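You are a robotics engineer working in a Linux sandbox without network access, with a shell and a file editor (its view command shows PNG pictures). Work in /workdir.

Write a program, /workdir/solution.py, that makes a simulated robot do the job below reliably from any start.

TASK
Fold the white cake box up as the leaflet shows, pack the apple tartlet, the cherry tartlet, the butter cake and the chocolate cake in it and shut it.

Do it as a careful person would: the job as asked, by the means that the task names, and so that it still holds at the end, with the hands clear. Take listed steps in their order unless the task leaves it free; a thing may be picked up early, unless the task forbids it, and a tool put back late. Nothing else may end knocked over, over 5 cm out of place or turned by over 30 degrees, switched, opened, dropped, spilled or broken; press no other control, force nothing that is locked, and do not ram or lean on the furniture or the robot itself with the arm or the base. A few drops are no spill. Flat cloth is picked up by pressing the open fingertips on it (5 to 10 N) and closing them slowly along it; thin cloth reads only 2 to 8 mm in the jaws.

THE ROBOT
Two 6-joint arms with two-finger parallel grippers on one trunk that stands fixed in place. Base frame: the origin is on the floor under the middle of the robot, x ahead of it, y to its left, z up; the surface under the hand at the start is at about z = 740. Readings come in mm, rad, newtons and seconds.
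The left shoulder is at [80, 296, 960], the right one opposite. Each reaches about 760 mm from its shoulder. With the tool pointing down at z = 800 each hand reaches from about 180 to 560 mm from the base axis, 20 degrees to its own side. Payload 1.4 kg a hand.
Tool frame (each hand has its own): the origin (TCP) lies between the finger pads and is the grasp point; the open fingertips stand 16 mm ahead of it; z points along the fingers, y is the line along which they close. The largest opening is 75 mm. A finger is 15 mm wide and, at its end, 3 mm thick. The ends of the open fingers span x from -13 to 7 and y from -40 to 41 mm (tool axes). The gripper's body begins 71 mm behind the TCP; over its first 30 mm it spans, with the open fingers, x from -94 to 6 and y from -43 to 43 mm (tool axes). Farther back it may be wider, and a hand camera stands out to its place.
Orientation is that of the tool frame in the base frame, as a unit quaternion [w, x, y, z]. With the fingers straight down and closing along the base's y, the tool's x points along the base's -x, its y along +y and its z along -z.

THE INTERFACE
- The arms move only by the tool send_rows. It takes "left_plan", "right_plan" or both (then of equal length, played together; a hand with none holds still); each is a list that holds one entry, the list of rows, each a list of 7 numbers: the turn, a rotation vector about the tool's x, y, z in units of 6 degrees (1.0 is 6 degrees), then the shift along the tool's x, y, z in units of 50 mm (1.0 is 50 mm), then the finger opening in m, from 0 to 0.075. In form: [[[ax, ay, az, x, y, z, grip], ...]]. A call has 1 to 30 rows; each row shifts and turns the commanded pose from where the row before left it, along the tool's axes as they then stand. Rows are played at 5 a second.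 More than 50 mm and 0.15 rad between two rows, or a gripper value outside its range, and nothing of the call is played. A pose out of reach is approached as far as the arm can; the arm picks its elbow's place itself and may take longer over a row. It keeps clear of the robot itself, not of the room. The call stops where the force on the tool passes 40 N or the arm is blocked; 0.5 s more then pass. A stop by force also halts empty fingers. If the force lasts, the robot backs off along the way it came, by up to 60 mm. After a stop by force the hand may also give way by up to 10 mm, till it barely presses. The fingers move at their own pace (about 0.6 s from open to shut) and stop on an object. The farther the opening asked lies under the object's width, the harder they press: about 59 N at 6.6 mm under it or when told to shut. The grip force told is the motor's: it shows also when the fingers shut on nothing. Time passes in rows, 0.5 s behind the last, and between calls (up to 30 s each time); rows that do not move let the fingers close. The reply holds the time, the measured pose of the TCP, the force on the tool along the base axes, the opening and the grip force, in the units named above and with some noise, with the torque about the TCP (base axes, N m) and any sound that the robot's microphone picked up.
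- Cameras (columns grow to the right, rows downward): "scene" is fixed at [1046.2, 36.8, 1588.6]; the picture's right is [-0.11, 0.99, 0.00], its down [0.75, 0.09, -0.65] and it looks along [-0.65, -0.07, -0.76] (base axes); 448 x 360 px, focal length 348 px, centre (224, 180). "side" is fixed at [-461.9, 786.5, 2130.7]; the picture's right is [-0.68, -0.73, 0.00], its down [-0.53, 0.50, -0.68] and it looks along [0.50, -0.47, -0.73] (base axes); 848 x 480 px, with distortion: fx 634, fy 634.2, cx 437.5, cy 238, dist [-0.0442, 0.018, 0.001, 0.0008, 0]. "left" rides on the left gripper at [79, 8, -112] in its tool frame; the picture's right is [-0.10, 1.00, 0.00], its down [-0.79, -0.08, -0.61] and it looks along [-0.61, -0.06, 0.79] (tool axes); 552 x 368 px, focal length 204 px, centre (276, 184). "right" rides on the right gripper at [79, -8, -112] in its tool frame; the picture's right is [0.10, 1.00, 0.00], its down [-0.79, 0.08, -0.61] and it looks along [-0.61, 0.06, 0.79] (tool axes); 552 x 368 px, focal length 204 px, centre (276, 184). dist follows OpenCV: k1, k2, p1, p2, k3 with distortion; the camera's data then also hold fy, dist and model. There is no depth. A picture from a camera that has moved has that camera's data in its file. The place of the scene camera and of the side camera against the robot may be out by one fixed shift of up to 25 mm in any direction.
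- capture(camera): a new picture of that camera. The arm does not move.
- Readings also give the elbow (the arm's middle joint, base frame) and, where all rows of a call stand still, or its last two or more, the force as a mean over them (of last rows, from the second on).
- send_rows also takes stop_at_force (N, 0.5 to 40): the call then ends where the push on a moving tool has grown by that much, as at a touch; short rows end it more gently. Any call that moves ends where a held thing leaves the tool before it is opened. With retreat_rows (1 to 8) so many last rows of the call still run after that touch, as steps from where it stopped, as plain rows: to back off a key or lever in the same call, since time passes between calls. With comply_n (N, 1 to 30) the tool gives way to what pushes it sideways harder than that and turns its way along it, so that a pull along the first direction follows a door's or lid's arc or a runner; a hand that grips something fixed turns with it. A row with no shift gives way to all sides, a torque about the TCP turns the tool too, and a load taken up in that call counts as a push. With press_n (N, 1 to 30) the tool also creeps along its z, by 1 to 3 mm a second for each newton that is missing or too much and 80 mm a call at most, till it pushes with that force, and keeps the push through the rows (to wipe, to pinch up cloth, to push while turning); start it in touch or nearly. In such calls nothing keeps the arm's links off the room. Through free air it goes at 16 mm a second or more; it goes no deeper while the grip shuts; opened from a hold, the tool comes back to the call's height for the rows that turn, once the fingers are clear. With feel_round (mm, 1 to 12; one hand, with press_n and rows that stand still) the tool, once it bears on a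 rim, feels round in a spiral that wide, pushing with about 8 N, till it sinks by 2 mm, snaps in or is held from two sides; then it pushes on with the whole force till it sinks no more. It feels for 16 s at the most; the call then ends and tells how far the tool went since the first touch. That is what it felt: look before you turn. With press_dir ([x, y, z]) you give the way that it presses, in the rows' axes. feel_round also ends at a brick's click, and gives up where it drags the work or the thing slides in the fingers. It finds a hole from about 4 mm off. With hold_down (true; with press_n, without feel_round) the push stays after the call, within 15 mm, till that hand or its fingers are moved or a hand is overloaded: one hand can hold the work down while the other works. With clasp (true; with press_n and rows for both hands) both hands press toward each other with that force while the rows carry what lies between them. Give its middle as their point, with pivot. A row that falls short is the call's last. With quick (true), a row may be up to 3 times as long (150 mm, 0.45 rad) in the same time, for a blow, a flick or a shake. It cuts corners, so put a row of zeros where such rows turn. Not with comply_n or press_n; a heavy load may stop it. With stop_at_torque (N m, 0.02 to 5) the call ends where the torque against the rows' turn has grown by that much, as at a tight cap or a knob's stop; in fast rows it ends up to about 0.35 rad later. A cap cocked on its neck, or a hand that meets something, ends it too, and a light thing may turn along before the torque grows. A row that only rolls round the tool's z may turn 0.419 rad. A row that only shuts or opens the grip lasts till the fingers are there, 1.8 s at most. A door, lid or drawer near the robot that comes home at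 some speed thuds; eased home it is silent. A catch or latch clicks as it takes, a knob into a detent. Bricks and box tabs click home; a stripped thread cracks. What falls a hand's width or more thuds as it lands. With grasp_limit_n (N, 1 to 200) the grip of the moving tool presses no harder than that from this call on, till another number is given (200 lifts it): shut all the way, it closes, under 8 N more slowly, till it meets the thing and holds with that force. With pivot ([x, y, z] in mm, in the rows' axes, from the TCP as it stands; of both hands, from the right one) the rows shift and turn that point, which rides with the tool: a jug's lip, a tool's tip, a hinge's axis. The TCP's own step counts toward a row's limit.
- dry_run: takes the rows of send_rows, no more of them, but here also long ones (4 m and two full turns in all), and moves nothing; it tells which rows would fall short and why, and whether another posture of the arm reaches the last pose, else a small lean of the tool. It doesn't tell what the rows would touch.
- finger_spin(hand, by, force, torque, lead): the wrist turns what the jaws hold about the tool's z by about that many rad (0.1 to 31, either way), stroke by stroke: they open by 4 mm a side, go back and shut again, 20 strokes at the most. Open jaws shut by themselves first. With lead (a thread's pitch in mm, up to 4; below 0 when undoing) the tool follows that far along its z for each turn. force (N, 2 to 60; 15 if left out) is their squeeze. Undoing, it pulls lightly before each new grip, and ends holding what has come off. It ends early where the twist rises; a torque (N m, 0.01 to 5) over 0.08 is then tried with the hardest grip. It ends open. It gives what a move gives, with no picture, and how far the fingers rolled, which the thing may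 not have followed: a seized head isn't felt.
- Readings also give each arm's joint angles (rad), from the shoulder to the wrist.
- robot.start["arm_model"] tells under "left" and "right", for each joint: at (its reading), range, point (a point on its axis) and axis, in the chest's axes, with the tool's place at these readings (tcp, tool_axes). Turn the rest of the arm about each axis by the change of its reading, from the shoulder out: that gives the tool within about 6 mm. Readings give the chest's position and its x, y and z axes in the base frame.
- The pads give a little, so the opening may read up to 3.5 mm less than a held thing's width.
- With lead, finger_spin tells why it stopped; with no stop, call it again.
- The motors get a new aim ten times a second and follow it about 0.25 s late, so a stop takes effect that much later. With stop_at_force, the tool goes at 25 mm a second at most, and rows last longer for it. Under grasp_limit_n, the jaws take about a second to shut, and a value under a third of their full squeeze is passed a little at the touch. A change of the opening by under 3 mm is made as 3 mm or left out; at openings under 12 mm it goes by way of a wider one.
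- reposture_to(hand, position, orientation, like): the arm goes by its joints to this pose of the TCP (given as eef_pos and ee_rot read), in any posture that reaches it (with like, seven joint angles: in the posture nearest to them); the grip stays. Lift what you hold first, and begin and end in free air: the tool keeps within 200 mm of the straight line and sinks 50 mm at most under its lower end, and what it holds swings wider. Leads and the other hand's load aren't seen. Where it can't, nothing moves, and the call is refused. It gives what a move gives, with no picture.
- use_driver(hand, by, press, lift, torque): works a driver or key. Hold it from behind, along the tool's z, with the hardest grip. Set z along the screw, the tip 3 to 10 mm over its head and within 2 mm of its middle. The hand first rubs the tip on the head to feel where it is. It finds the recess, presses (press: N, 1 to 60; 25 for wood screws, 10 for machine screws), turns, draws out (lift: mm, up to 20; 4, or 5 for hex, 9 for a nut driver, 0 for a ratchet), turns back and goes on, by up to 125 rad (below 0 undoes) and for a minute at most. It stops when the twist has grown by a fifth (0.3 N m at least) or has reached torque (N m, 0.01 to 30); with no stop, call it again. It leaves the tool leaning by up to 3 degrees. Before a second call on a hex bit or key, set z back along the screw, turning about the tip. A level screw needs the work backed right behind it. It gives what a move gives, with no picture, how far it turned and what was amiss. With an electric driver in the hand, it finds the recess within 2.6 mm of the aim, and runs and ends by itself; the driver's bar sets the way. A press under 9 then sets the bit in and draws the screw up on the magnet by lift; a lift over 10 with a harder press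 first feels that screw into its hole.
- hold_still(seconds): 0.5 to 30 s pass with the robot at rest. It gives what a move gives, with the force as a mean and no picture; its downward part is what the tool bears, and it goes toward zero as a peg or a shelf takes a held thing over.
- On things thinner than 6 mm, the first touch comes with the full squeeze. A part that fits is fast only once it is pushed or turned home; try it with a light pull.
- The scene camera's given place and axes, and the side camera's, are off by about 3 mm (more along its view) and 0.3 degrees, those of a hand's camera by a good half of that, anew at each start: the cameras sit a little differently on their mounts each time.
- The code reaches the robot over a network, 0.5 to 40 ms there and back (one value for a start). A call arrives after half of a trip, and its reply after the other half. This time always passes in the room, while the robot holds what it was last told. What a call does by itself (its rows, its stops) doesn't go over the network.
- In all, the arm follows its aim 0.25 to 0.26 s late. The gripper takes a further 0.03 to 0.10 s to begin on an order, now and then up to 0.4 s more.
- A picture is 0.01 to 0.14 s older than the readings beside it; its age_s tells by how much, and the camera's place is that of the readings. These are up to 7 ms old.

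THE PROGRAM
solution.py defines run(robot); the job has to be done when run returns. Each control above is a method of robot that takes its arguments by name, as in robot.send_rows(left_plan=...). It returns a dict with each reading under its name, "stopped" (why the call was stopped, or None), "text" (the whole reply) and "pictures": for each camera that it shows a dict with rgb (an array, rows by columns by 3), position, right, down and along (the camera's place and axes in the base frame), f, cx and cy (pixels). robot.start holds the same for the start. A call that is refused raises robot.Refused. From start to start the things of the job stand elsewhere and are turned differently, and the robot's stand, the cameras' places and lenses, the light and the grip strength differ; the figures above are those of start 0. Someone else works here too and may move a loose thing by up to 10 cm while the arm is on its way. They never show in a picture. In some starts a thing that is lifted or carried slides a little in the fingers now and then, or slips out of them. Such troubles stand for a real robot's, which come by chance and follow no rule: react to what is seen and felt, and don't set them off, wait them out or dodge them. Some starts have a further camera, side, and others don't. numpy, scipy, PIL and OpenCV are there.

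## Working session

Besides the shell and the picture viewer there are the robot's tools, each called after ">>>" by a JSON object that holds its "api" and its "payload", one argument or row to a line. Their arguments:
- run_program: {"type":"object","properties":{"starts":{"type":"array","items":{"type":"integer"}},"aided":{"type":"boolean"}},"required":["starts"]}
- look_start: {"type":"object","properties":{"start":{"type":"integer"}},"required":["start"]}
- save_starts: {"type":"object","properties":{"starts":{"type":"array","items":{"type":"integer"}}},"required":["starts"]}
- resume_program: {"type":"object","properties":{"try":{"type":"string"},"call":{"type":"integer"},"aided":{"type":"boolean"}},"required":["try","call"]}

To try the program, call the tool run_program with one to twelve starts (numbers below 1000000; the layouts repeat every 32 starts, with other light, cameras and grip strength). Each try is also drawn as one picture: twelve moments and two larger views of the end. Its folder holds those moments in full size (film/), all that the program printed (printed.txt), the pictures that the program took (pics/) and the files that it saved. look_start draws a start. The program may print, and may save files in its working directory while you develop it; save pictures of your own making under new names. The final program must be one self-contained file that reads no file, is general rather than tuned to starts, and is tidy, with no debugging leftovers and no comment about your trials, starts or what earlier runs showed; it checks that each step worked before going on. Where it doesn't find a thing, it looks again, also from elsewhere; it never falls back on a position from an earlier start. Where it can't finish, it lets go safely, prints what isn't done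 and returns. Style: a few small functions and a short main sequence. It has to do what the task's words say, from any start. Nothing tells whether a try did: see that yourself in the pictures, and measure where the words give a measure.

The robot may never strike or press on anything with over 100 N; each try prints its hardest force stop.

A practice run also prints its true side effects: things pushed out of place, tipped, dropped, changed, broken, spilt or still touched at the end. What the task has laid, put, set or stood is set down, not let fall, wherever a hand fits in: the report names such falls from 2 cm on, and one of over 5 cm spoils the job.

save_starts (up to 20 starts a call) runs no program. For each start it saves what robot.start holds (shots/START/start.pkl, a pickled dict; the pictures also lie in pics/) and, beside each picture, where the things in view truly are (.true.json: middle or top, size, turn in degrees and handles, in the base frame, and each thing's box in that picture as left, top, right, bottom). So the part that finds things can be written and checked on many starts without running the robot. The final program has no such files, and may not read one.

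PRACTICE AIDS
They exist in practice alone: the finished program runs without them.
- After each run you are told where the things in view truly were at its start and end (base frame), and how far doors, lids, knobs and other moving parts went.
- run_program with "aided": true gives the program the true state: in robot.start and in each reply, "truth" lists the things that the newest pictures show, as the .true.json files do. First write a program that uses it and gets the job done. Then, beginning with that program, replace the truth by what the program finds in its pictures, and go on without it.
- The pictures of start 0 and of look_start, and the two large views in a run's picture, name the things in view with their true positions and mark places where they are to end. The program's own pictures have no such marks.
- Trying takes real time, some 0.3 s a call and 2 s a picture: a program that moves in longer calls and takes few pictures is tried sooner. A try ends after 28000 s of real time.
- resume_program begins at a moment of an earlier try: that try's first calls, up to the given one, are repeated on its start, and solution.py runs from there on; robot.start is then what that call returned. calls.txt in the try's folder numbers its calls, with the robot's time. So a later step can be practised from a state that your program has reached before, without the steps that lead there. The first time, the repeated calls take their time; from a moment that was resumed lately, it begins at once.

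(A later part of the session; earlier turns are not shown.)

>>> {"api": "run_program", "payload": {
  "starts": [1602,1648,1681,1715,1748,1782,1816,1849,1882,1916,1951,1257],
  "aided": true
}}

```text
start 1602: the program ran to its end; ended at 1728 s after 790 calls; force stops 1, the hardest at 167 N; side effects: none; picture: runs/073_start1602/film.png
truly, at the start (base frame, mm): white cake box middle [473.0, 197.0, 741.0], turned -70.0 degrees; apple tartlet middle [453.0, 519.0, 757.0], turned -161.0 degrees; white cake box inside top [474.0, 198.0, 743.0], turned -70.0 degrees; cherry tartlet middle [481.0, 438.0, 757.0], turned -121.0 degrees; butter cake middle [591.0, -238.0, 757.0], turned 120.0 degrees; chocolate cake middle [536.0, -172.0, 757.0], turned 160.0 degrees; white cake box left front ear middle [341.0, 266.0, 741.0], turned to -0.0 degrees (shut 90.0, open 0.0); white cake box front wall middle [381.0, 163.0, 741.0], turned to -0.0 degrees (shut 90.0, open 0.0); white cake box wall top middle [356.0, 154.0, 741.0], turned to -0.0 degrees (shut 90.0, open 0.0); white cake box inner wall middle [331.0, 145.0, 741.0], turned to 0.0 degrees (shut 90.0, open 0.0); white cake box left side middle [434.0, 301.0, 741.0], turned to 0.0 degrees (shut 90.0, open 0.0); white cake box left back ear middle [526.0, 334.0, 741.0], turned to 0.0 degrees (shut 90.0, open 0.0); white cake box right front ear middle [417.0, 60.0, 741.0], turned to -0.0 degrees (shut 90.0, open 0.0); white cake box back wall middle [564.0, 231.0, 741.0], turned to -0.0 degrees (shut 90.0, open 0.0); white cake box right side middle [511.0, 94.0, 741.0], turned to 0.0 degrees (shut 90.0, open 0.0); tartlet board middle [467.0, 478.0, 744.0], turned -161.0 degrees
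truly, at the end (base frame, mm): white cake box middle [451.0, -5.0, 741.0], turned -2.0 degrees; apple tartlet middle [415.0, 26.0, 752.0], turned 80.0 degrees; white cake box inside top [451.0, -4.0, 743.0], turned -2.0 degrees; cherry tartlet middle [408.0, -34.0, 752.0], turned -57.0 degrees; butter cake middle [490.0, 26.0, 752.0], turned 176.0 degrees; chocolate cake middle [485.0, -33.0, 752.0], turned -124.0 degrees; tartlet board middle [467.0, 478.0, 744.0], turned -161.0 degrees; white cake box left front ear middle [391.0, -75.0, 765.0], turned to 89.6 degrees (shut 90.0, open 0.0); white cake box left back ear middle [392.0, 67.0, 765.0], turned to 90.6 degrees (shut 90.0, open 0.0); white cake box wall top middle [449.0, -76.0, 789.0], turned to 89.0 degrees (shut 90.0, open 0.0); white cake box front wall middle [449.0, -80.0, 765.0], turned to 89.4 degrees (shut 90.0, open 0.0); cake board middle [564.0, -205.0, 744.0], turned 40.0 degrees; white cake box back wall middle [453.0, 70.0, 765.0], turned to 87.5 degrees (shut 90.0, open 0.0); white cake box inner wall middle [449.0, -73.0, 765.0], turned to 90.6 degrees (shut 90.0, open 0.0); white cake box lid flap middle [449.0, -68.0, 767.0], turned to 85.7 degrees (shut 90.0, open 0.0); white cake box right front ear middle [506.0, -78.0, 765.0], turned to 89.6 degrees (shut 90.0, open 0.0)
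truly, parts that move: white cake box left front ear turns from 90 (shut) to 0 (open) degrees: -0 at the start, -14.7 to 155.9 on the way, 89.6 at the end; white cake box front wall turns from 90 (shut) to 0 (open) degrees: -0 at the start, -1.5 to 92.1 on the way, 89.4 at the end; white cake box wall top turns from 90 (shut) to 0 (open) degrees: -0 at the start, -0.1 to 96.9 on the way, 89 at the end; white cake box inner wall turns from 90 (shut) to 0 (open) degrees: 0 at the start, 0 to 109.9 on the way, 90.6 at the end; white cake box left side turns from 90 (shut) to 0 (open) degrees: 0 at the start, 0 to 141.6 on the way, 89.4 at the end; white cake box left back ear turns from 90 (shut) to 0 (open) degrees: 0 at the start, -14.7 to 172 on the way, 90.6 at the end; white cake box right front ear turns from 90 (shut) to 0 (open) degrees: -0 at the start, -15.6 to 155.5 on the way, 89.6 at the end; white cake box back wall turns from 90 (shut) to 0 (open) degrees: -0 at the start, -5.1 to 90.6 on the way, 87.5 at the end

start 1648: the program ran to its end; ended at 1526 s after 717 calls; force stops 0; side effects: none; picture: runs/073_start1648/film.png
truly, at the start (base frame, mm): white cake box middle [411.0, -59.0, 741.0], turned -57.0 degrees; apple tartlet middle [329.0, 325.0, 757.0], turned -151.0 degrees; white cake box inside top [412.0, -58.0, 743.0], turned -57.0 degrees; cherry tartlet middle [371.0, 250.0, 757.0], turned -111.0 degrees; butter cake middle [403.0, -383.0, 757.0], turned 173.0 degrees; chocolate cake middle [317.0, -388.0, 757.0], turned -147.0 degrees; white cake box right front ear middle [387.0, -206.0, 741.0], turned to -0.0 degrees (shut 90.0, open 0.0); white cake box left side middle [350.0, 33.0, 741.0], turned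 to 0.0 degrees (shut 90.0, open 0.0); white cake box front wall middle [329.0, -112.0, 741.0], turned to -0.0 degrees (shut 90.0, open 0.0); white cake box right side middle [471.0, -151.0, 741.0], turned to 0.0 degrees (shut 90.0, open 0.0); white cake box wall top middle [307.0, -127.0, 741.0], turned to -0.0 degrees (shut 90.0, open 0.0); white cake box left back ear middle [432.0, 86.0, 741.0], turned to 0.0 degrees (shut 90.0, open 0.0); white cake box inner wall middle [284.0, -142.0, 741.0], turned to 0.0 degrees (shut 90.0, open 0.0); white cake box left front ear middle [267.0, -22.0, 741.0], turned to -0.0 degrees (shut 90.0, open 0.0); cake board middle [360.0, -385.0, 744.0], turned 93.0 degrees; white cake box back wall middle [493.0, -5.0, 741.0], turned to -0.0 degrees (shut 90.0, open 0.0)
truly, at the end (base frame, mm): white cake box middle [466.0, -7.0, 741.0], turned -3.0 degrees; apple tartlet middle [428.0, 28.0, 752.0], turned -140.0 degrees; white cake box inside top [466.0, -5.0, 743.0], turned -3.0 degrees; cherry tartlet middle [496.0, -34.0, 752.0], turned 16.0 degrees; butter cake middle [502.0, 16.0, 752.0], turned -81.0 degrees; chocolate cake middle [426.0, -36.0, 752.0], turned -74.0 degrees; cake board middle [361.0, -386.0, 744.0], turned 93.0 degrees; tartlet board middle [350.0, 287.0, 744.0], turned -151.0 degrees; white cake box left front ear middle [405.0, -75.0, 765.0], turned to 89.6 degrees (shut 90.0, open 0.0); white cake box left back ear middle [409.0, 67.0, 765.0], turned to 89.4 degrees (shut 90.0, open 0.0); white cake box wall top middle [463.0, -78.0, 789.0], turned to 89.4 degrees (shut 90.0, open 0.0); leaflet middle [671.0, -405.0, 873.0], turned -95.0 degrees; white cake box front wall middle [462.0, -81.0, 765.0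], turned to 89.4 degrees (shut 90.0, open 0.0); white cake box inner wall middle [463.0, -74.0, 765.0], turned to 90.9 degrees (shut 90.0, open 0.0); white cake box lid flap middle [463.0, -70.0, 767.0], turned to 85.1 degrees (shut 90.0, open 0.0); white cake box back wall middle [469.0, 68.0, 765.0], turned to 87.5 degrees (shut 90.0, open 0.0)
truly, parts that move: white cake box right front ear turns from 90 (shut) to 0 (open) degrees: -0 at the start, -30.6 to 153.6 on the way, 89.6 at the end; white cake box left side turns from 90 (shut) to 0 (open) degrees: 0 at the start, 0 to 145.1 on the way, 89.3 at the end; white cake box front wall turns from 90 (shut) to 0 (open) degrees: -0 at the start, -1.1 to 90.6 on the way, 89.4 at the end; white cake box right side turns from 90 (shut) to 0 (open) degrees: 0 at the start, 0 to 147.4 on the way, 89.8 at the end; white cake box wall top turns from 90 (shut) to 0 (open) degrees: -0 at the start, -0.2 to 97.2 on the way, 89.4 at the end; white cake box left back ear turns from 90 (shut) to 0 (open) degrees: 0 at the start, -24.9 to 155.2 on the way, 89.4 at the end; white cake box inner wall turns from 90 (shut) to 0 (open) degrees: 0 at the start, -0.1 to 108.8 on the way, 90.9 at the end; white cake box left front ear turns from 90 (shut) to 0 (open) degrees: -0 at the start, -25 to 153.5 on the way, 89.6 at the end

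start 1681: the program ran to its end; ended at 1695 s after 766 calls; force stops 0; side effects: none; picture: runs/073_start1681/film.png
truly, at the start (base frame, mm): white cake box middle [395.0, 28.0, 741.0], turned -55.0 degrees; apple tartlet middle [317.0, 274.0, 757.0], turned 40.0 degrees; white cake box inside top [396.0, 29.0, 743.0], turned -55.0 degrees; cherry tartlet middle [262.0, 341.0, 757.0], turned 80.0 degrees; butter cake middle [434.0, -327.0, 757.0], turned 122.0 degrees; chocolate cake middle [377.0, -262.0, 757.0], turned 162.0 degrees; white cake box left back ear middle [412.0, 174.0, 741.0], turned to 0.0 degrees (shut 90.0, open 0.0); white cake box right front ear middle [375.0, -119.0, 741.0], turned to -0.0 degrees (shut 90.0, open 0.0); white cake box left side middle [332.0, 119.0, 741.0], turned to 0.0 degrees (shut 90.0, open 0.0); white cake box inner wall middle [270.0, -57.0, 741.0], turned to 0.0 degrees (shut 90.0, open 0.0); white cake box wall top middle [292.0, -42.0, 741.0], turned to -0.0 degrees (shut 90.0, open 0.0); white cake box front wall middle [314.0, -27.0, 741.0], turned to -0.0 degrees (shut 90.0, open 0.0); tartlet board middle [289.0, 308.0, 744.0], turned 40.0 degrees; white cake box left lid wing middle [497.0, 220.0, 741.0], turned to 0.0 degrees (shut 90.0, open 0.0); white cake box right side middle [457.0, -62.0, 741.0], turned to 0.0 degrees (shut 90.0, open 0.0); white cake box back wall middle [475.0, 84.0, 741.0], turned to -0.0 degrees (shut 90.0, open 0.0)
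truly, at the end (base frame, mm): white cake box middle [464.0, 4.0, 741.0], turned 0.0 degrees; apple tartlet middle [431.0, 36.0, 752.0], turned 58.0 degrees; white cake box inside top [464.0, 6.0, 743.0], turned 0.0 degrees; cherry tartlet middle [427.0, -26.0, 752.0], turned 72.0 degrees; butter cake middle [502.0, 34.0, 752.0], turned -127.0 degrees; chocolate cake middle [501.0, -28.0, 752.0], turned -116.0 degrees; tartlet board middle [289.0, 308.0, 744.0], turned 40.0 degrees; cake board middle [405.0, -295.0, 744.0], turned 42.0 degrees; white cake box left back ear middle [404.0, 75.0, 765.0], turned to 89.4 degrees (shut 90.0, open 0.0); white cake box left front ear middle [406.0, -67.0, 765.0], turned to 89.6 degrees (shut 90.0, open 0.0); white cake box wall top middle [464.0, -67.0, 789.0], turned to 89.1 degrees (shut 90.0, open 0.0); white cake box back wall middle [464.0, 79.0, 765.0], turned to 87.7 degrees (shut 90.0, open 0.0); white cake box front wall middle [464.0, -70.0, 765.0], turned to 89.4 degrees (shut 90.0, open 0.0); white cake box inner wall middle [464.0, -63.0, 765.0], turned to 90.2 degrees (shut 90.0, open 0.0); white cake box lid flap middle [464.0, -59.0, 767.0], turned to 86.2 degrees (shut 90.0, open 0.0); white cake box left lid wing middle [384.0, 8.0, 769.0], turned to 94.6 degrees (shut 90.0, open 0.0)
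truly, parts that move: white cake box left back ear turns from 90 (shut) to 0 (open) degrees: 0 at the start, -21.7 to 156 on the way, 89.4 at the end; white cake box right front ear turns from 90 (shut) to 0 (open) degrees: -0 at the start, -31.8 to 155 on the way, 89.6 at the end; white cake box left side turns from 90 (shut) to 0 (open) degrees: 0 at the start, 0 to 144 on the way, 89.3 at the end; white cake box inner wall turns from 90 (shut) to 0 (open) degrees: 0 at the start, 0 to 110.6 on the way, 90.2 at the end; white cake box wall top turns from 90 (shut) to 0 (open) degrees: -0 at the start, -0.2 to 97.8 on the way, 89.1 at the end; white cake box front wall turns from 90 (shut) to 0 (open) degrees: -0 at the start, -1.4 to 90.7 on the way, 89.4 at the end; white cake box left lid wing turns from 90 (shut) to 0 (open) degrees: 0 at the start, 0 to 159.7 on the way, 94.6 at the end; white cake box right side turns from 90 (shut) to 0 (open) degrees: 0 at the start, 0 to 147.6 on the way, 90.2 at the end

start 1715: the program ran to its end; ended at 1371 s after 633 calls; force stops 0; side effects: none; picture: runs/073_start1715/film.png
truly, at the start (base frame, mm): white cake box middle [383.0, -23.0, 741.0], turned -105.0 degrees; apple tartlet middle [405.0, 346.0, 757.0], turned -139.0 degrees; white cake box inside top [385.0, -24.0, 743.0], turned -105.0 degrees; cherry tartlet middle [461.0, 281.0, 757.0], turned -99.0 degrees; butter cake middle [371.0, -363.0, 757.0], turned 94.0 degrees; chocolate cake middle [350.0, -279.0, 757.0], turned 134.0 degrees; white cake box left front ear middle [316.0, 109.0, 741.0], turned to -0.0 degrees (shut 90.0, open 0.0); white cake box left side middle [412.0, 83.0, 741.0], turned to 0.0 degrees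 (shut 90.0, open 0.0); white cake box right side middle [354.0, -130.0, 741.0], turned to 0.0 degrees (shut 90.0, open 0.0); white cake box right front ear middle [258.0, -103.0, 741.0], turned to -0.0 degrees (shut 90.0, open 0.0); tartlet board middle [433.0, 313.0, 744.0], turned -139.0 degrees; white cake box front wall middle [289.0, 2.0, 741.0], turned to -0.0 degrees (shut 90.0, open 0.0); white cake box left back ear middle [506.0, 57.0, 741.0], turned to 0.0 degrees (shut 90.0, open 0.0); white cake box right back ear middle [448.0, -155.0, 741.0], turned to 0.0 degrees (shut 90.0, open 0.0); white cake box wall top middle [263.0, 9.0, 741.0], turned to -0.0 degrees (shut 90.0, open 0.0); white cake box inner wall middle [237.0, 16.0, 741.0], turned to 0.0 degrees (shut 90.0, open 0.0)
truly, at the end (base frame, mm): white cake box middle [458.0, -1.0, 741.0], turned -1.0 degrees; apple tartlet middle [418.0, -26.0, 752.0], turned -63.0 degrees; white cake box inside top [458.0, 1.0, 743.0], turned -1.0 degrees; cherry tartlet middle [490.0, 30.0, 752.0], turned -35.0 degrees; butter cake middle [419.0, 31.0, 752.0], turned -109.0 degrees; chocolate cake middle [492.0, -34.0, 752.0], turned -139.0 degrees; cake board middle [361.0, -321.0, 744.0], turned 14.0 degrees; tartlet board middle [433.0, 313.0, 744.0], turned -139.0 degrees; white cake box left back ear middle [399.0, 71.0, 765.0], turned to 89.4 degrees (shut 90.0, open 0.0); white cake box left front ear middle [399.0, -71.0, 765.0], turned to 89.6 degrees (shut 90.0, open 0.0); white cake box wall top middle [457.0, -72.0, 789.0], turned to 90.1 degrees (shut 90.0, open 0.0); white cake box front wall middle [457.0, -75.0, 765.0], turned to 89.4 degrees (shut 90.0, open 0.0); leaflet middle [674.0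, -445.0, 873.0], turned -76.0 degrees; white cake box back wall middle [459.0, 74.0, 765.0], turned to 87.4 degrees (shut 90.0, open 0.0); white cake box inner wall middle [457.0, -69.0, 765.0], turned to 90.4 degrees (shut 90.0, open 0.0); white cake box lid flap middle [457.0, -64.0, 767.0], turned to 84.5 degrees (shut 90.0, open 0.0)
truly, parts that move: white cake box left front ear turns from 90 (shut) to 0 (open) degrees: -0 at the start, -13 to 155.8 on the way, 89.6 at the end; white cake box left side turns from 90 (shut) to 0 (open) degrees: 0 at the start, 0 to 140.7 on the way, 89.4 at the end; white cake box right side turns from 90 (shut) to 0 (open) degrees: 0 at the start, 0 to 141.4 on the way, 89.4 at the end; white cake box right front ear turns from 90 (shut) to 0 (open) degrees: -0 at the start, -14.4 to 155.9 on the way, 89.6 at the end; white cake box front wall turns from 90 (shut) to 0 (open) degrees: -0 at the start, -2 to 91.1 on the way, 89.4 at the end; white cake box left back ear turns from 90 (shut) to 0 (open) degrees: 0 at the start, -13 to 156.8 on the way, 89.4 at the end; white cake box right back ear turns from 90 (shut) to 0 (open) degrees: 0 at the start, -14.3 to 150.8 on the way, 89.4 at the end; white cake box wall top turns from 90 (shut) to 0 (open) degrees: -0 at the start, -0 to 95.8 on the way, 90.1 at the end

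start 1748: the program ran to its end; ended at 923 s after 362 calls; force stops 0; side effects: none; picture: runs/073_start1748/film.png
truly, at the start (base frame, mm): white cake box middle [403.0, 38.0, 741.0], turned -104.0 degrees; apple tartlet middle [360.0, 291.0, 757.0], turned 1.0 degrees; white cake box inside top [405.0, 38.0, 743.0], turned -104.0 degrees; cherry tartlet middle [359.0, 377.0, 757.0], turned 41.0 degrees; butter cake middle [294.0, -331.0, 757.0], turned -6.0 degrees; chocolate cake middle [380.0, -324.0, 757.0], turned 34.0 degrees; white cake box left front ear middle [333.0, 169.0, 741.0], turned to -0.0 degrees (shut 90.0, open 0.0); white cake box left side middle [430.0, 145.0, 741.0], turned to 0.0 degrees (shut 90.0, open 0.0); white cake box front wall middle [308.0, 62.0, 741.0], turned to -0.0 degrees (shut 90.0, open 0.0); white cake box wall top middle [282.0, 68.0, 741.0], turned to -0.0 degrees (shut 90.0, open 0.0); white cake box right front ear middle [280.0, -44.0, 741.0], turned to -0.0 degrees (shut 90.0, open 0.0); white cake box inner wall middle [257.0, 75.0, 741.0], turned to 0.0 degrees (shut 90.0, open 0.0); white cake box right side middle [377.0, -69.0, 741.0], turned to 0.0 degrees (shut 90.0, open 0.0); tartlet board middle [359.0, 334.0, 744.0], turned 1.0 degrees; white cake box left back ear middle [524.0, 122.0, 741.0], turned to 0.0 degrees (shut 90.0, open 0.0); white cake box right back ear middle [471.0, -92.0, 741.0], turned to 0.0 degrees (shut 90.0, open 0.0)
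truly, at the end (base frame, mm): white cake box middle [263.0, -338.0, 768.0], turned -2.0 degrees; apple tartlet middle [360.0, 291.0, 757.0], turned 1.0 degrees; white cake box inside top [263.0, -336.0, 770.0], turned -2.0 degrees; cherry tartlet middle [359.0, 377.0, 757.0], turned 41.0 degrees; butter cake middle [295.0, -330.0, 757.0], turned -6.0 degrees; chocolate cake middle [380.0, -324.0, 757.0], turned 34.0 degrees; white cake box inner wall middle [255.0, -414.0, 823.0], turned to 61.6 degrees (shut 90.0, open 0.0); white cake box wall top middle [255.0, -437.0, 815.0], turned to 51.3 degrees (shut 90.0, open 0.0); white cake box right front ear middle [317.0, -410.0, 804.0], turned to 87.4 degrees (shut 90.0, open 0.0); white cake box front wall middle [258.0, -425.0, 792.0], turned to 51.6 degrees (shut 90.0, open 0.0); white cake box left front ear middle [197.0, -406.0, 794.0], turned to 87.2 degrees (shut 90.0, open 0.0); white cake box right side middle [349.0, -339.0, 799.0], turned to 84.3 degrees (shut 90.0, open 0.0); white cake box left side middle [172.0, -333.0, 784.0], turned to 82.8 degrees (shut 90.0, open 0.0); white cake box right back ear middle [325.0, -267.0, 795.0], turned to 87.8 degrees (shut 90.0, open 0.0); white cake box left back ear middle [200.0, -263.0, 785.0], turned to 87.9 degrees (shut 90.0, open 0.0); tartlet board middle [359.0, 334.0, 744.0], turned 1.0 degrees
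truly, parts that move: white cake box left front ear turns from 90 (shut) to 0 (open) degrees: -0 at the start, -9 to 155.3 on the way, 87.2 at the end; white cake box left side turns from 90 (shut) to 0 (open) degrees: 0 at the start, 0 to 138.8 on the way, 82.8 at the end; white cake box front wall turns from 90 (shut) to 0 (open) degrees: -0 at the start, -0 to 92.1 on the way, 51.6 at the end; white cake box wall top turns from 90 (shut) to 0 (open) degrees: -0 at the start, -0.2 to 97.1 on the way, 51.3 at the end; white cake box right front ear turns from 90 (shut) to 0 (open) degrees: -0 at the start, -17.3 to 150.7 on the way, 87.4 at the end; white cake box inner wall turns from 90 (shut) to 0 (open) degrees: 0 at the start, 0 to 111.8 on the way, 61.6 at the end; white cake box right side turns from 90 (shut) to 0 (open) degrees: 0 at the start, 0 to 142.3 on the way, 84.3 at the end; white cake box left back ear turns from 90 (shut) to 0 (open) degrees: 0 at the start, -9 to 151 on the way, 87.9 at the end
Not done: close front tabs
Not done: pry right wing
Not done: pry left wing
Not done: bend right wing
Not done: bend left wing
Not done: fold flap flap
Not done: pack cakes
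Not done: shut lid

start 1782: the program ran to its end; ended at 1653 s after 779 calls; force stops 0; side effects: none; picture: runs/073_start1782/film.png
truly, at the start (base frame, mm): white cake box middle [386.0, 13.0, 741.0], turned 69.0 degrees; apple tartlet middle [351.0, 392.0, 757.0], turned 172.0 degrees; white cake box inside top [385.0, 13.0, 743.0], turned 69.0 degrees; cherry tartlet middle [339.0, 307.0, 757.0], turned -148.0 degrees; butter cake middle [303.0, -265.0, 757.0], turned -69.0 degrees; chocolate cake middle [348.0, -339.0, 757.0], turned -29.0 degrees; white cake box right back ear middle [336.0, 151.0, 741.0], turned to 0.0 degrees (shut 90.0, open 0.0); white cake box back wall middle [295.0, 49.0, 741.0], turned to -0.0 degrees (shut 90.0, open 0.0); white cake box right lid wing middle [243.0, 176.0, 741.0], turned to 0.0 degrees (shut 90.0, open 0.0); white cake box lid middle [209.0, 82.0, 741.0], turned to -0.0 degrees (shut 90.0, open 0.0); white cake box left side middle [346.0, -90.0, 741.0], turned to 0.0 degrees (shut 90.0, open 0.0); white cake box right side middle [427.0, 115.0, 741.0], turned to 0.0 degrees (shut 90.0, open 0.0); white cake box left back ear middle [256.0, -54.0, 741.0], turned to 0.0 degrees (shut 90.0, open 0.0); white cake box left front ear middle [439.0, -126.0, 741.0], turned to -0.0 degrees (shut 90.0, open 0.0); white cake box lid flap middle [128.0, 115.0, 741.0], turned to -0.0 degrees (shut 90.0, open 0.0); cake board middle [326.0, -302.0, 744.0], turned -149.0 degrees
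truly, at the end (base frame, mm): white cake box middle [445.0, -14.0, 741.0], turned -1.0 degrees; apple tartlet middle [407.0, -37.0, 752.0], turned -168.0 degrees; white cake box inside top [445.0, -13.0, 743.0], turned -1.0 degrees; cherry tartlet middle [484.0, 23.0, 752.0], turned -102.0 degrees; butter cake middle [409.0, 21.0, 752.0], turned 69.0 degrees; chocolate cake middle [480.0, -40.0, 752.0], turned 69.0 degrees; tartlet board middle [345.0, 350.0, 744.0], turned 172.0 degrees; cake board middle [326.0, -302.0, 744.0], turned -149.0 degrees; white cake box left front ear middle [387.0, -84.0, 765.0], turned to 89.6 degrees (shut 90.0, open 0.0); white cake box wall top middle [444.0, -85.0, 788.0], turned to 92.1 degrees (shut 90.0, open 0.0); white cake box left back ear middle [386.0, 58.0, 765.0], turned to 89.4 degrees (shut 90.0, open 0.0); white cake box front wall middle [444.0, -89.0, 765.0], turned to 89.4 degrees (shut 90.0, open 0.0); white cake box inner wall middle [444.0, -82.0, 765.0], turned to 87.8 degrees (shut 90.0, open 0.0); white cake box lid flap middle [444.0, -77.0, 767.0], turned to 85.2 degrees (shut 90.0, open 0.0); white cake box back wall middle [446.0, 61.0, 765.0], turned to 87.4 degrees (shut 90.0, open 0.0); white cake box right front ear middle [501.0, -86.0, 765.0], turned to 89.6 degrees (shut 90.0, open 0.0)
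truly, parts that move: white cake box right back ear turns from 90 (shut) to 0 (open) degrees: 0 at the start, -44.6 to 156 on the way, 89.4 at the end; white cake box back wall turns from 90 (shut) to 0 (open) degrees: -0 at the start, -2.8 to 90.6 on the way, 87.4 at the end; white cake box right lid wing turns from 90 (shut) to 0 (open) degrees: 0 at the start, 0 to 169 on the way, 99.9 at the end; white cake box lid turns from 90 (shut) to 0 (open) degrees: -0 at the start, -0.3 to 93.7 on the way, 93.6 at the end; white cake box left side turns from 90 (shut) to 0 (open) degrees: 0 at the start, 0 to 145.6 on the way, 90.2 at the end; white cake box right side turns from 90 (shut) to 0 (open) degrees: 0 at the start, 0 to 150.9 on the way, 90.7 at the end; white cake box left back ear turns from 90 (shut) to 0 (open) degrees: 0 at the start, -26 to 156 on the way, 89.4 at the end; white cake box left front ear turns from 90 (shut) to 0 (open) degrees: -0 at the start, -26 to 150.6 on the way, 89.6 at the end

start 1816: the program ran to its end; ended at 1465 s after 676 calls; force stops 0; side effects: none; picture: runs/073_start1816/film.png
truly, at the start (base frame, mm): white cake box middle [408.0, 129.0, 741.0], turned -92.0 degrees; apple tartlet middle [448.0, 372.0, 757.0], turned 114.0 degrees; white cake box inside top [410.0, 129.0, 743.0], turned -92.0 degrees; cherry tartlet middle [369.0, 337.0, 757.0], turned 154.0 degrees; butter cake middle [425.0, -272.0, 757.0], turned 142.0 degrees; chocolate cake middle [349.0, -232.0, 757.0], turned -178.0 degrees; white cake box right front ear middle [305.0, 22.0, 741.0], turned to -0.0 degrees (shut 90.0, open 0.0); white cake box right side middle [405.0, 19.0, 741.0], turned to 0.0 degrees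 (shut 90.0, open 0.0); white cake box left front ear middle [312.0, 242.0, 741.0], turned to -0.0 degrees (shut 90.0, open 0.0); white cake box left side middle [412.0, 239.0, 741.0], turned to 0.0 degrees (shut 90.0, open 0.0); white cake box wall top middle [284.0, 133.0, 741.0], turned to -0.0 degrees (shut 90.0, open 0.0); white cake box inner wall middle [257.0, 134.0, 741.0], turned to 0.0 degrees (shut 90.0, open 0.0); white cake box front wall middle [311.0, 132.0, 741.0], turned to -0.0 degrees (shut 90.0, open 0.0); tartlet board middle [409.0, 354.0, 744.0], turned 114.0 degrees; cake board middle [387.0, -252.0, 744.0], turned 62.0 degrees; white cake box left back ear middle [509.0, 236.0, 741.0], turned to 0.0 degrees (shut 90.0, open 0.0)
truly, at the end (base frame, mm): white cake box middle [455.0, 2.0, 741.0], turned 1.0 degrees; apple tartlet middle [420.0, 33.0, 752.0], turned 77.0 degrees; cherry tartlet middle [422.0, -30.0, 752.0], turned -127.0 degrees; butter cake middle [489.0, 34.0, 752.0], turned -173.0 degrees; chocolate cake middle [491.0, -25.0, 752.0], turned -129.0 degrees; tartlet board middle [409.0, 354.0, 744.0], turned 114.0 degrees; cake board middle [387.0, -252.0, 744.0], turned 62.0 degrees; white cake box left front ear middle [399.0, -70.0, 765.0], turned to 89.6 degrees (shut 90.0, open 0.0); white cake box left back ear middle [393.0, 72.0, 765.0], turned to 89.4 degrees (shut 90.0, open 0.0); white cake box wall top middle [457.0, -69.0, 789.0], turned to 89.0 degrees (shut 90.0, open 0.0); white cake box front wall middle [457.0, -72.0, 765.0], turned to 89.4 degrees (shut 90.0, open 0.0); white cake box inner wall middle [457.0, -65.0, 765.0], turned to 90.1 degrees (shut 90.0, open 0.0); white cake box lid flap middle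 [456.0, -61.0, 767.0], turned to 86.6 degrees (shut 90.0, open 0.0); white cake box back wall middle [453.0, 77.0, 765.0], turned to 87.9 degrees (shut 90.0, open 0.0); white cake box right front ear middle [514.0, -67.0, 765.0], turned to 89.6 degrees (shut 90.0, open 0.0); white cake box left side middle [368.0, 0.0, 765.0], turned to 89.3 degrees (shut 90.0, open 0.0)
truly, parts that move: white cake box right front ear turns from 90 (shut) to 0 (open) degrees: -0 at the start, -14.7 to 154.6 on the way, 89.6 at the end; white cake box right side turns from 90 (shut) to 0 (open) degrees: 0 at the start, 0 to 141.6 on the way, 89.8 at the end; white cake box left front ear turns from 90 (shut) to 0 (open) degrees: -0 at the start, -4.9 to 155.6 on the way, 89.6 at the end; white cake box left side turns from 90 (shut) to 0 (open) degrees: 0 at the start, 0 to 136.8 on the way, 89.3 at the end; white cake box wall top turns from 90 (shut) to 0 (open) degrees: -0 at the start, -0.2 to 96.5 on the way, 89 at the end; white cake box inner wall turns from 90 (shut) to 0 (open) degrees: 0 at the start, 0 to 109.4 on the way, 90.1 at the end; white cake box front wall turns from 90 (shut) to 0 (open) degrees: -0 at the start, -1.4 to 92 on the way, 89.4 at the end; white cake box left back ear turns from 90 (shut) to 0 (open) degrees: 0 at the start, -4.8 to 156.3 on the way, 89.4 at the end

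start 1849: the program ran to its end; ended at 1451 s after 691 calls; force stops 0; side effects: none; picture: runs/073_start1849/film.png
truly, at the start (base frame, mm): white cake box middle [401.0, 128.0, 741.0], turned -123.0 degrees; apple tartlet middle [551.0, 314.0, 757.0], turned 11.0 degrees; white cake box inside top [402.0, 127.0, 743.0], turned -123.0 degrees; cherry tartlet middle [535.0, 399.0, 757.0], turned 51.0 degrees; butter cake middle [498.0, -202.0, 757.0], turned 152.0 degrees; chocolate cake middle [416.0, -175.0, 757.0], turned -168.0 degrees; white cake box right side middle [341.0, 36.0, 741.0], turned to 0.0 degrees (shut 90.0, open 0.0); white cake box right back ear middle [422.0, -17.0, 741.0], turned to 0.0 degrees (shut 90.0, open 0.0); white cake box wall top middle [296.0, 196.0, 741.0], turned to -0.0 degrees (shut 90.0, open 0.0); white cake box inner wall middle [274.0, 210.0, 741.0], turned to 0.0 degrees (shut 90.0, open 0.0); white cake box front wall middle [319.0, 181.0, 741.0], turned to -0.0 degrees (shut 90.0, open 0.0); white cake box right front ear middle [257.0, 90.0, 741.0], turned to -0.0 degrees (shut 90.0, open 0.0); cake board middle [457.0, -189.0, 744.0], turned 72.0 degrees; white cake box right lid wing middle [508.0, -61.0, 741.0], turned to 0.0 degrees (shut 90.0, open 0.0); white cake box left front ear middle [377.0, 275.0, 741.0], turned to -0.0 degrees (shut 90.0, open 0.0); white cake box back wall middle [483.0, 74.0, 741.0], turned to -0.0 degrees (shut 90.0, open 0.0)
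truly, at the end (base frame, mm): white cake box middle [377.0, -7.0, 741.0], turned -11.0 degrees; apple tartlet middle [346.0, 35.0, 752.0], turned 13.0 degrees; white cake box inside top [378.0, -5.0, 743.0], turned -11.0 degrees; cherry tartlet middle [339.0, -26.0, 752.0], turned -70.0 degrees; butter cake middle [414.0, 16.0, 752.0], turned -178.0 degrees; chocolate cake middle [404.0, -42.0, 752.0], turned -137.0 degrees; tartlet board middle [543.0, 357.0, 744.0], turned 11.0 degrees; cake board middle [457.0, -189.0, 744.0], turned 72.0 degrees; white cake box wall top middle [364.0, -76.0, 789.0], turned to 89.8 degrees (shut 90.0, open 0.0); white cake box left back ear middle [333.0, 74.0, 765.0], turned to 90.0 degrees (shut 90.0, open 0.0); white cake box front wall middle [363.0, -80.0, 765.0], turned to 89.4 degrees (shut 90.0, open 0.0); white cake box left front ear middle [308.0, -65.0, 765.0], turned to 89.6 degrees (shut 90.0, open 0.0); white cake box inner wall middle [364.0, -73.0, 765.0], turned to 90.5 degrees (shut 90.0, open 0.0); white cake box lid flap middle [365.0, -69.0, 767.0], turned to 84.9 degrees (shut 90.0, open 0.0); white cake box back wall middle [392.0, 67.0, 765.0], turned to 87.4 degrees (shut 90.0, open 0.0); white cake box left lid wing middle [298.0, 13.0, 769.0], turned to 91.9 degrees (shut 90.0, open 0.0)
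truly, parts that move: white cake box right side turns from 90 (shut) to 0 (open) degrees: 0 at the start, 0 to 145.6 on the way, 89.8 at the end; white cake box right back ear turns from 90 (shut) to 0 (open) degrees: 0 at the start, -26.3 to 155.8 on the way, 89.4 at the end; white cake box wall top turns from 90 (shut) to 0 (open) degrees: -0 at the start, -0.1 to 97.2 on the way, 89.8 at the end; white cake box inner wall turns from 90 (shut) to 0 (open) degrees: 0 at the start, 0 to 108.7 on the way, 90.5 at the end; white cake box front wall turns from 90 (shut) to 0 (open) degrees: -0 at the start, -1 to 90.6 on the way, 89.4 at the end; white cake box right front ear turns from 90 (shut) to 0 (open) degrees: -0 at the start, -26.4 to 152.8 on the way, 89.6 at the end; white cake box right lid wing turns from 90 (shut) to 0 (open) degrees: 0 at the start, 0 to 165.8 on the way, 98 at the end; white cake box left front ear turns from 90 (shut) to 0 (open) degrees: -0 at the start, -70 to 155.3 on the way, 89.6 at the end

start 1882: the program ran to its end; ended at 1380 s after 654 calls; force stops 0; side effects: none; picture: runs/073_start1882/film.png
truly, at the start (base frame, mm): white cake box middle [358.0, 48.0, 741.0], turned 161.0 degrees; apple tartlet middle [350.0, 440.0, 757.0], turned -156.0 degrees; white cake box inside top [358.0, 47.0, 743.0], turned 161.0 degrees; cherry tartlet middle [386.0, 361.0, 757.0], turned -116.0 degrees; butter cake middle [530.0, -313.0, 757.0], turned -178.0 degrees; chocolate cake middle [446.0, -332.0, 757.0], turned -138.0 degrees; white cake box lid middle [297.0, -132.0, 741.0], turned to 0.0 degrees (shut 90.0, open 0.0); white cake box back wall middle [327.0, -44.0, 741.0], turned to -0.0 degrees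 (shut 90.0, open 0.0); white cake box left lid wing middle [391.0, -167.0, 741.0], turned to 0.0 degrees (shut 90.0, open 0.0); white cake box left back ear middle [431.0, -79.0, 741.0], turned to 0.0 degrees (shut 90.0, open 0.0); white cake box right lid wing middle [202.0, -103.0, 741.0], turned to 0.0 degrees (shut 90.0, open 0.0); white cake box lid flap middle [269.0, -215.0, 741.0], turned to 0.0 degrees (shut 90.0, open 0.0); white cake box right back ear middle [223.0, -8.0, 741.0], turned to 0.0 degrees (shut 90.0, open 0.0); white cake box right front ear middle [286.0, 178.0, 741.0], turned to -0.0 degrees (shut 90.0, open 0.0); white cake box left side middle [463.0, 13.0, 741.0], turned to 0.0 degrees (shut 90.0, open 0.0); white cake box right side middle [254.0, 84.0, 741.0], turned to 0.0 degrees (shut 90.0, open 0.0)
truly, at the end (base frame, mm): white cake box middle [457.0, 8.0, 741.0], turned -1.0 degrees; apple tartlet middle [427.0, 37.0, 752.0], turned 105.0 degrees; white cake box inside top [457.0, 10.0, 743.0], turned -1.0 degrees; cherry tartlet middle [421.0, -20.0, 752.0], turned -40.0 degrees; butter cake middle [492.0, 35.0, 752.0], turned -127.0 degrees; chocolate cake middle [492.0, -24.0, 752.0], turned -42.0 degrees; tartlet board middle [368.0, 401.0, 744.0], turned -156.0 degrees; cake board middle [488.0, -323.0, 744.0], turned 102.0 degrees; white cake box left back ear middle [398.0, 80.0, 765.0], turned to 89.4 degrees (shut 90.0, open 0.0); white cake box left front ear middle [398.0, -62.0, 765.0], turned to 89.6 degrees (shut 90.0, open 0.0); white cake box wall top middle [455.0, -63.0, 789.0], turned to 89.9 degrees (shut 90.0, open 0.0); white cake box back wall middle [458.0, 83.0, 765.0], turned to 87.4 degrees (shut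 90.0, open 0.0); white cake box front wall middle [455.0, -66.0, 765.0], turned to 89.4 degrees (shut 90.0, open 0.0); white cake box inner wall middle [455.0, -59.0, 765.0], turned to 90.6 degrees (shut 90.0, open 0.0); white cake box lid flap middle [455.0, -55.0, 767.0], turned to 84.8 degrees (shut 90.0, open 0.0); white cake box left lid wing middle [374.0, 14.0, 770.0], turned to 87.7 degrees (shut 90.0, open 0.0)
truly, parts that move: white cake box lid turns from 90 (shut) to 0 (open) degrees: 0 at the start, -1 to 93.5 on the way, 93.5 at the end; white cake box back wall turns from 90 (shut) to 0 (open) degrees: -0 at the start, -1.4 to 90.6 on the way, 87.4 at the end; white cake box left lid wing turns from 90 (shut) to 0 (open) degrees: 0 at the start, 0 to 147.1 on the way, 87.7 at the end; white cake box left back ear turns from 90 (shut) to 0 (open) degrees: 0 at the start, -23.8 to 150.7 on the way, 89.4 at the end; white cake box right lid wing turns from 90 (shut) to 0 (open) degrees: 0 at the start, 0 to 172 on the way, 101.3 at the end; white cake box lid flap turns from 90 (shut) to 0 (open) degrees: 0 at the start, -4.2 to 111.9 on the way, 84.8 at the end; white cake box right back ear turns from 90 (shut) to 0 (open) degrees: 0 at the start, -26.6 to 156.3 on the way, 89.4 at the end; white cake box right front ear turns from 90 (shut) to 0 (open) degrees: -0 at the start, -20.1 to 155.4 on the way, 89.6 at the end

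start 1916: the program ran to its end; ended at 1540 s after 705 calls; force stops 0; side effects: none; picture: runs/073_start1916/film.png
truly, at the start (base frame, mm): white cake box middle [449.0, 65.0, 741.0], turned -108.0 degrees; apple tartlet middle [496.0, 427.0, 757.0], turned -86.0 degrees; white cake box inside top [450.0, 64.0, 743.0], turned -108.0 degrees; cherry tartlet middle [581.0, 434.0, 757.0], turned -46.0 degrees; butter cake middle [556.0, -252.0, 757.0], turned -102.0 degrees; chocolate cake middle [552.0, -338.0, 757.0], turned -62.0 degrees; tartlet board middle [539.0, 430.0, 744.0], turned -86.0 degrees; cake board middle [554.0, -295.0, 744.0], turned 178.0 degrees; white cake box left front ear middle [388.0, 200.0, 741.0], turned to -0.0 degrees (shut 90.0, open 0.0)
truly, at the end (base frame, mm): white cake box middle [444.0, -22.0, 741.0], turned 2.0 degrees; apple tartlet middle [408.0, 7.0, 752.0], turned -96.0 degrees; white cake box inside top [444.0, -20.0, 743.0], turned 2.0 degrees; cherry tartlet middle [404.0, -53.0, 752.0], turned -153.0 degrees; butter cake middle [478.0, 10.0, 752.0], turned -102.0 degrees; chocolate cake middle [479.0, -53.0, 752.0], turned 36.0 degrees; tartlet board middle [539.0, 430.0, 744.0], turned -86.0 degrees; cake board middle [554.0, -295.0, 744.0], turned 178.0 degrees; white cake box left front ear middle [389.0, -95.0, 765.0], turned to 89.6 degrees (shut 90.0, open 0.0); white cake box wall top middle [447.0, -93.0, 789.0], turned to 89.1 degrees (shut 90.0, open 0.0); white cake box front wall middle [447.0, -96.0, 765.0], turned to 89.4 degrees (shut 90.0, open 0.0); white cake box inner wall middle [446.0, -89.0, 765.0], turned to 90.5 degrees (shut 90.0, open 0.0); white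 cake box lid flap middle [446.0, -85.0, 767.0], turned to 86.0 degrees (shut 90.0, open 0.0); white cake box left side middle [358.0, -25.0, 765.0], turned to 89.3 degrees (shut 90.0, open 0.0); white cake box left back ear middle [382.0, 47.0, 765.0], turned to 89.4 degrees (shut 90.0, open 0.0); white cake box left lid wing middle [363.0, -20.0, 769.0], turned to 91.1 degrees (shut 90.0, open 0.0)
truly, parts that move: white cake box left front ear turns from 90 (shut) to 0 (open) degrees: -0 at the start, -55.5 to 154.8 on the way, 89.6 at the end; white cake box right front ear turns from 90 (shut) to 0 (open) degrees: -0 at the start, -14.7 to 156.5 on the way, 89.6 at the end; white cake box right side turns from 90 (shut) to 0 (open) degrees: 0 at the start, 0 to 141.5 on the way, 89.7 at the end; white cake box right back ear turns from 90 (shut) to 0 (open) degrees: 0 at the start, -14.6 to 151.3 on the way, 89.4 at the end; white cake box right lid wing turns from 90 (shut) to 0 (open) degrees: 0 at the start, -0.1 to 154 on the way, 90.9 at the end; white cake box inner wall turns from 90 (shut) to 0 (open) degrees: 0 at the start, 0 to 108.9 on the way, 90.5 at the end; white cake box wall top turns from 90 (shut) to 0 (open) degrees: -0 at the start, -0.2 to 97.6 on the way, 89.1 at the end; white cake box front wall turns from 90 (shut) to 0 (open) degrees: -0 at the start, -16.1 to 90.8 on the way, 89.4 at the end

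start 1951: the program ran to its end; ended at 1500 s after 692 calls; force stops 0; side effects: none; picture: runs/073_start1951/film.png
truly, at the start (base frame, mm): white cake box middle [359.0, 65.0, 741.0], turned -88.0 degrees; apple tartlet middle [528.0, 269.0, 757.0], turned 71.0 degrees; white cake box inside top [360.0, 65.0, 743.0], turned -88.0 degrees; cherry tartlet middle [446.0, 297.0, 757.0], turned 111.0 degrees; butter cake middle [345.0, -238.0, 757.0], turned 3.0 degrees; chocolate cake middle [429.0, -218.0, 757.0], turned 43.0 degrees; white cake box right side middle [362.0, -45.0, 741.0], turned to 0.0 degrees (shut 90.0, open 0.0); white cake box right front ear middle [263.0, -49.0, 741.0], turned to -0.0 degrees (shut 90.0, open 0.0); white cake box left side middle [355.0, 175.0, 741.0], turned to 0.0 degrees (shut 90.0, open 0.0); cake board middle [387.0, -228.0, 744.0], turned -77.0 degrees; white cake box right back ear middle [460.0, -42.0, 741.0], turned to 0.0 degrees (shut 90.0, open 0.0); white cake box left front ear middle [255.0, 171.0, 741.0], turned to -0.0 degrees (shut 90.0, open 0.0); white cake box front wall middle [261.0, 61.0, 741.0], turned to -0.0 degrees (shut 90.0, open 0.0); white cake box left back ear middle [452.0, 178.0, 741.0], turned to 0.0 degrees (shut 90.0, open 0.0); white cake box wall top middle [234.0, 60.0, 741.0], turned to -0.0 degrees (shut 90.0, open 0.0); white cake box inner wall middle [208.0, 59.0, 741.0], turned to -0.0 degrees (shut 90.0, open 0.0)
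truly, at the end (base frame, mm): white cake box middle [470.0, 3.0, 741.0], turned 1.0 degrees; apple tartlet middle [432.0, -22.0, 752.0], turned 138.0 degrees; cherry tartlet middle [503.0, 29.0, 752.0], turned -148.0 degrees; butter cake middle [503.0, -25.0, 752.0], turned 119.0 degrees; chocolate cake middle [433.0, 32.0, 752.0], turned 137.0 degrees; cake board middle [387.0, -228.0, 744.0], turned -77.0 degrees; tartlet board middle [487.0, 282.0, 744.0], turned 70.0 degrees; white cake box left front ear middle [413.0, -69.0, 765.0], turned to 89.6 degrees (shut 90.0, open 0.0); white cake box left back ear middle [409.0, 73.0, 765.0], turned to 89.4 degrees (shut 90.0, open 0.0); white cake box wall top middle [471.0, -68.0, 789.0], turned to 88.9 degrees (shut 90.0, open 0.0); white cake box front wall middle [471.0, -72.0, 765.0], turned to 89.4 degrees (shut 90.0, open 0.0); white cake box back wall middle [469.0, 78.0, 765.0], turned to 88.1 degrees (shut 90.0, open 0.0); white cake box inner wall middle [471.0, -64.0, 765.0], turned to 90.3 degrees (shut 90.0, open 0.0); white cake box lid flap middle [471.0, -60.0, 767.0], turned to 86.8 degrees (shut 90.0, open 0.0); white cake box left lid wing middle [388.0, 6.0, 769.0], turned to 91.0 degrees (shut 90.0, open 0.0); white cake box left side middle [383.0, 2.0, 765.0], turned to 89.3 degrees (shut 90.0, open 0.0)
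truly, parts that move: white cake box right side turns from 90 (shut) to 0 (open) degrees: 0 at the start, 0 to 149.4 on the way, 90.4 at the end; white cake box right front ear turns from 90 (shut) to 0 (open) degrees: -0 at the start, -38.9 to 155.9 on the way, 89.6 at the end; white cake box left side turns from 90 (shut) to 0 (open) degrees: 0 at the start, 0 to 143.7 on the way, 89.3 at the end; white cake box right back ear turns from 90 (shut) to 0 (open) degrees: 0 at the start, -38.9 to 150.8 on the way, 89.5 at the end; white cake box left front ear turns from 90 (shut) to 0 (open) degrees: -0 at the start, -21 to 156.2 on the way, 89.6 at the end; white cake box front wall turns from 90 (shut) to 0 (open) degrees: -0 at the start, -1.1 to 90.6 on the way, 89.4 at the end; white cake box left back ear turns from 90 (shut) to 0 (open) degrees: 0 at the start, -20.9 to 151.8 on the way, 89.4 at the end; white cake box wall top turns from 90 (shut) to 0 (open) degrees: -0 at the start, -0.1 to 97.7 on the way, 88.9 at the end

start 1257: the program ran to its end; ended at 1749 s after 781 calls; force stops 0; side effects: none; picture: runs/073_start1257/film.png
truly, at the start (base frame, mm): white cake box middle [408.0, -30.0, 741.0], turned -46.0 degrees; apple tartlet middle [275.0, 255.0, 757.0], turned -10.0 degrees; white cake box inside top [409.0, -29.0, 743.0], turned -46.0 degrees; cherry tartlet middle [290.0, 340.0, 757.0], turned 30.0 degrees; butter cake middle [400.0, -293.0, 757.0], turned -162.0 degrees; chocolate cake middle [324.0, -334.0, 757.0], turned -122.0 degrees; white cake box right front ear middle [412.0, -179.0, 741.0], turned to -0.0 degrees (shut 90.0, open 0.0); white cake box wall top middle [318.0, -116.0, 741.0],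 turned to -0.0 degrees (shut 90.0, open 0.0); white cake box left side middle [332.0, 49.0, 741.0], turned to 0.0 degrees (shut 90.0, open 0.0); white cake box inner wall middle [299.0, -135.0, 741.0], turned to 0.0 degrees (shut 90.0, open 0.0); white cake box front wall middle [337.0, -98.0, 741.0], turned to -0.0 degrees (shut 90.0, open 0.0); white cake box left back ear middle [403.0, 116.0, 741.0], turned to 0.0 degrees (shut 90.0, open 0.0); white cake box right side middle [484.0, -110.0, 741.0], turned to 0.0 degrees (shut 90.0, open 0.0); cake board middle [362.0, -314.0, 744.0], turned 118.0 degrees; white cake box left front ear middle [260.0, -20.0, 741.0], turned to -0.0 degrees (shut 90.0, open 0.0); white cake box left lid wing middle [479.0, 175.0, 741.0], turned to 0.0 degrees (shut 90.0, open 0.0)
truly, at the end (base frame, mm): white cake box middle [454.0, -4.0, 741.0], turned 0.0 degrees; apple tartlet middle [419.0, 25.0, 752.0], turned 4.0 degrees; white cake box inside top [454.0, -2.0, 743.0], turned 0.0 degrees; cherry tartlet middle [416.0, -31.0, 752.0], turned 59.0 degrees; butter cake middle [491.0, 29.0, 752.0], turned -115.0 degrees; chocolate cake middle [488.0, -36.0, 752.0], turned 7.0 degrees; tartlet board middle [283.0, 298.0, 744.0], turned -10.0 degrees; cake board middle [362.0, -314.0, 744.0], turned 118.0 degrees; white cake box left back ear middle [394.0, 67.0, 765.0], turned to 89.4 degrees (shut 90.0, open 0.0); white cake box left front ear middle [397.0, -75.0, 765.0], turned to 89.6 degrees (shut 90.0, open 0.0); white cake box wall top middle [455.0, -75.0, 789.0], turned to 88.8 degrees (shut 90.0, open 0.0); white cake box back wall middle [454.0, 71.0, 765.0], turned to 87.6 degrees (shut 90.0, open 0.0); white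 cake box front wall middle [455.0, -78.0, 765.0], turned to 89.4 degrees (shut 90.0, open 0.0); white cake box inner wall middle [455.0, -72.0, 765.0], turned to 91.4 degrees (shut 90.0, open 0.0); white cake box lid flap middle [455.0, -67.0, 767.0], turned to 85.1 degrees (shut 90.0, open 0.0); white cake box left lid wing middle [373.0, 0.0, 769.0], turned to 93.3 degrees (shut 90.0, open 0.0)
truly, parts that move: white cake box right front ear turns from 90 (shut) to 0 (open) degrees: -0 at the start, -11.1 to 154.6 on the way, 89.6 at the end; white cake box wall top turns from 90 (shut) to 0 (open) degrees: -0 at the start, -0.2 to 97.3 on the way, 88.8 at the end; white cake box left side turns from 90 (shut) to 0 (open) degrees: 0 at the start, 0 to 145.3 on the way, 89.4 at the end; white cake box inner wall turns from 90 (shut) to 0 (open) degrees: 0 at the start, 0 to 110 on the way, 91.4 at the end; white cake box front wall turns from 90 (shut) to 0 (open) degrees: -0 at the start, -0 to 92.2 on the way, 89.4 at the end; white cake box left back ear turns from 90 (shut) to 0 (open) degrees: 0 at the start, -25.6 to 154.9 on the way, 89.4 at the end; white cake box right side turns from 90 (shut) to 0 (open) degrees: 0 at the start, 0 to 139.8 on the way, 90.3 at the end; white cake box left front ear turns from 90 (shut) to 0 (open) degrees: -0 at the start, -25.6 to 154.2 on the way, 89.6 at the end
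```

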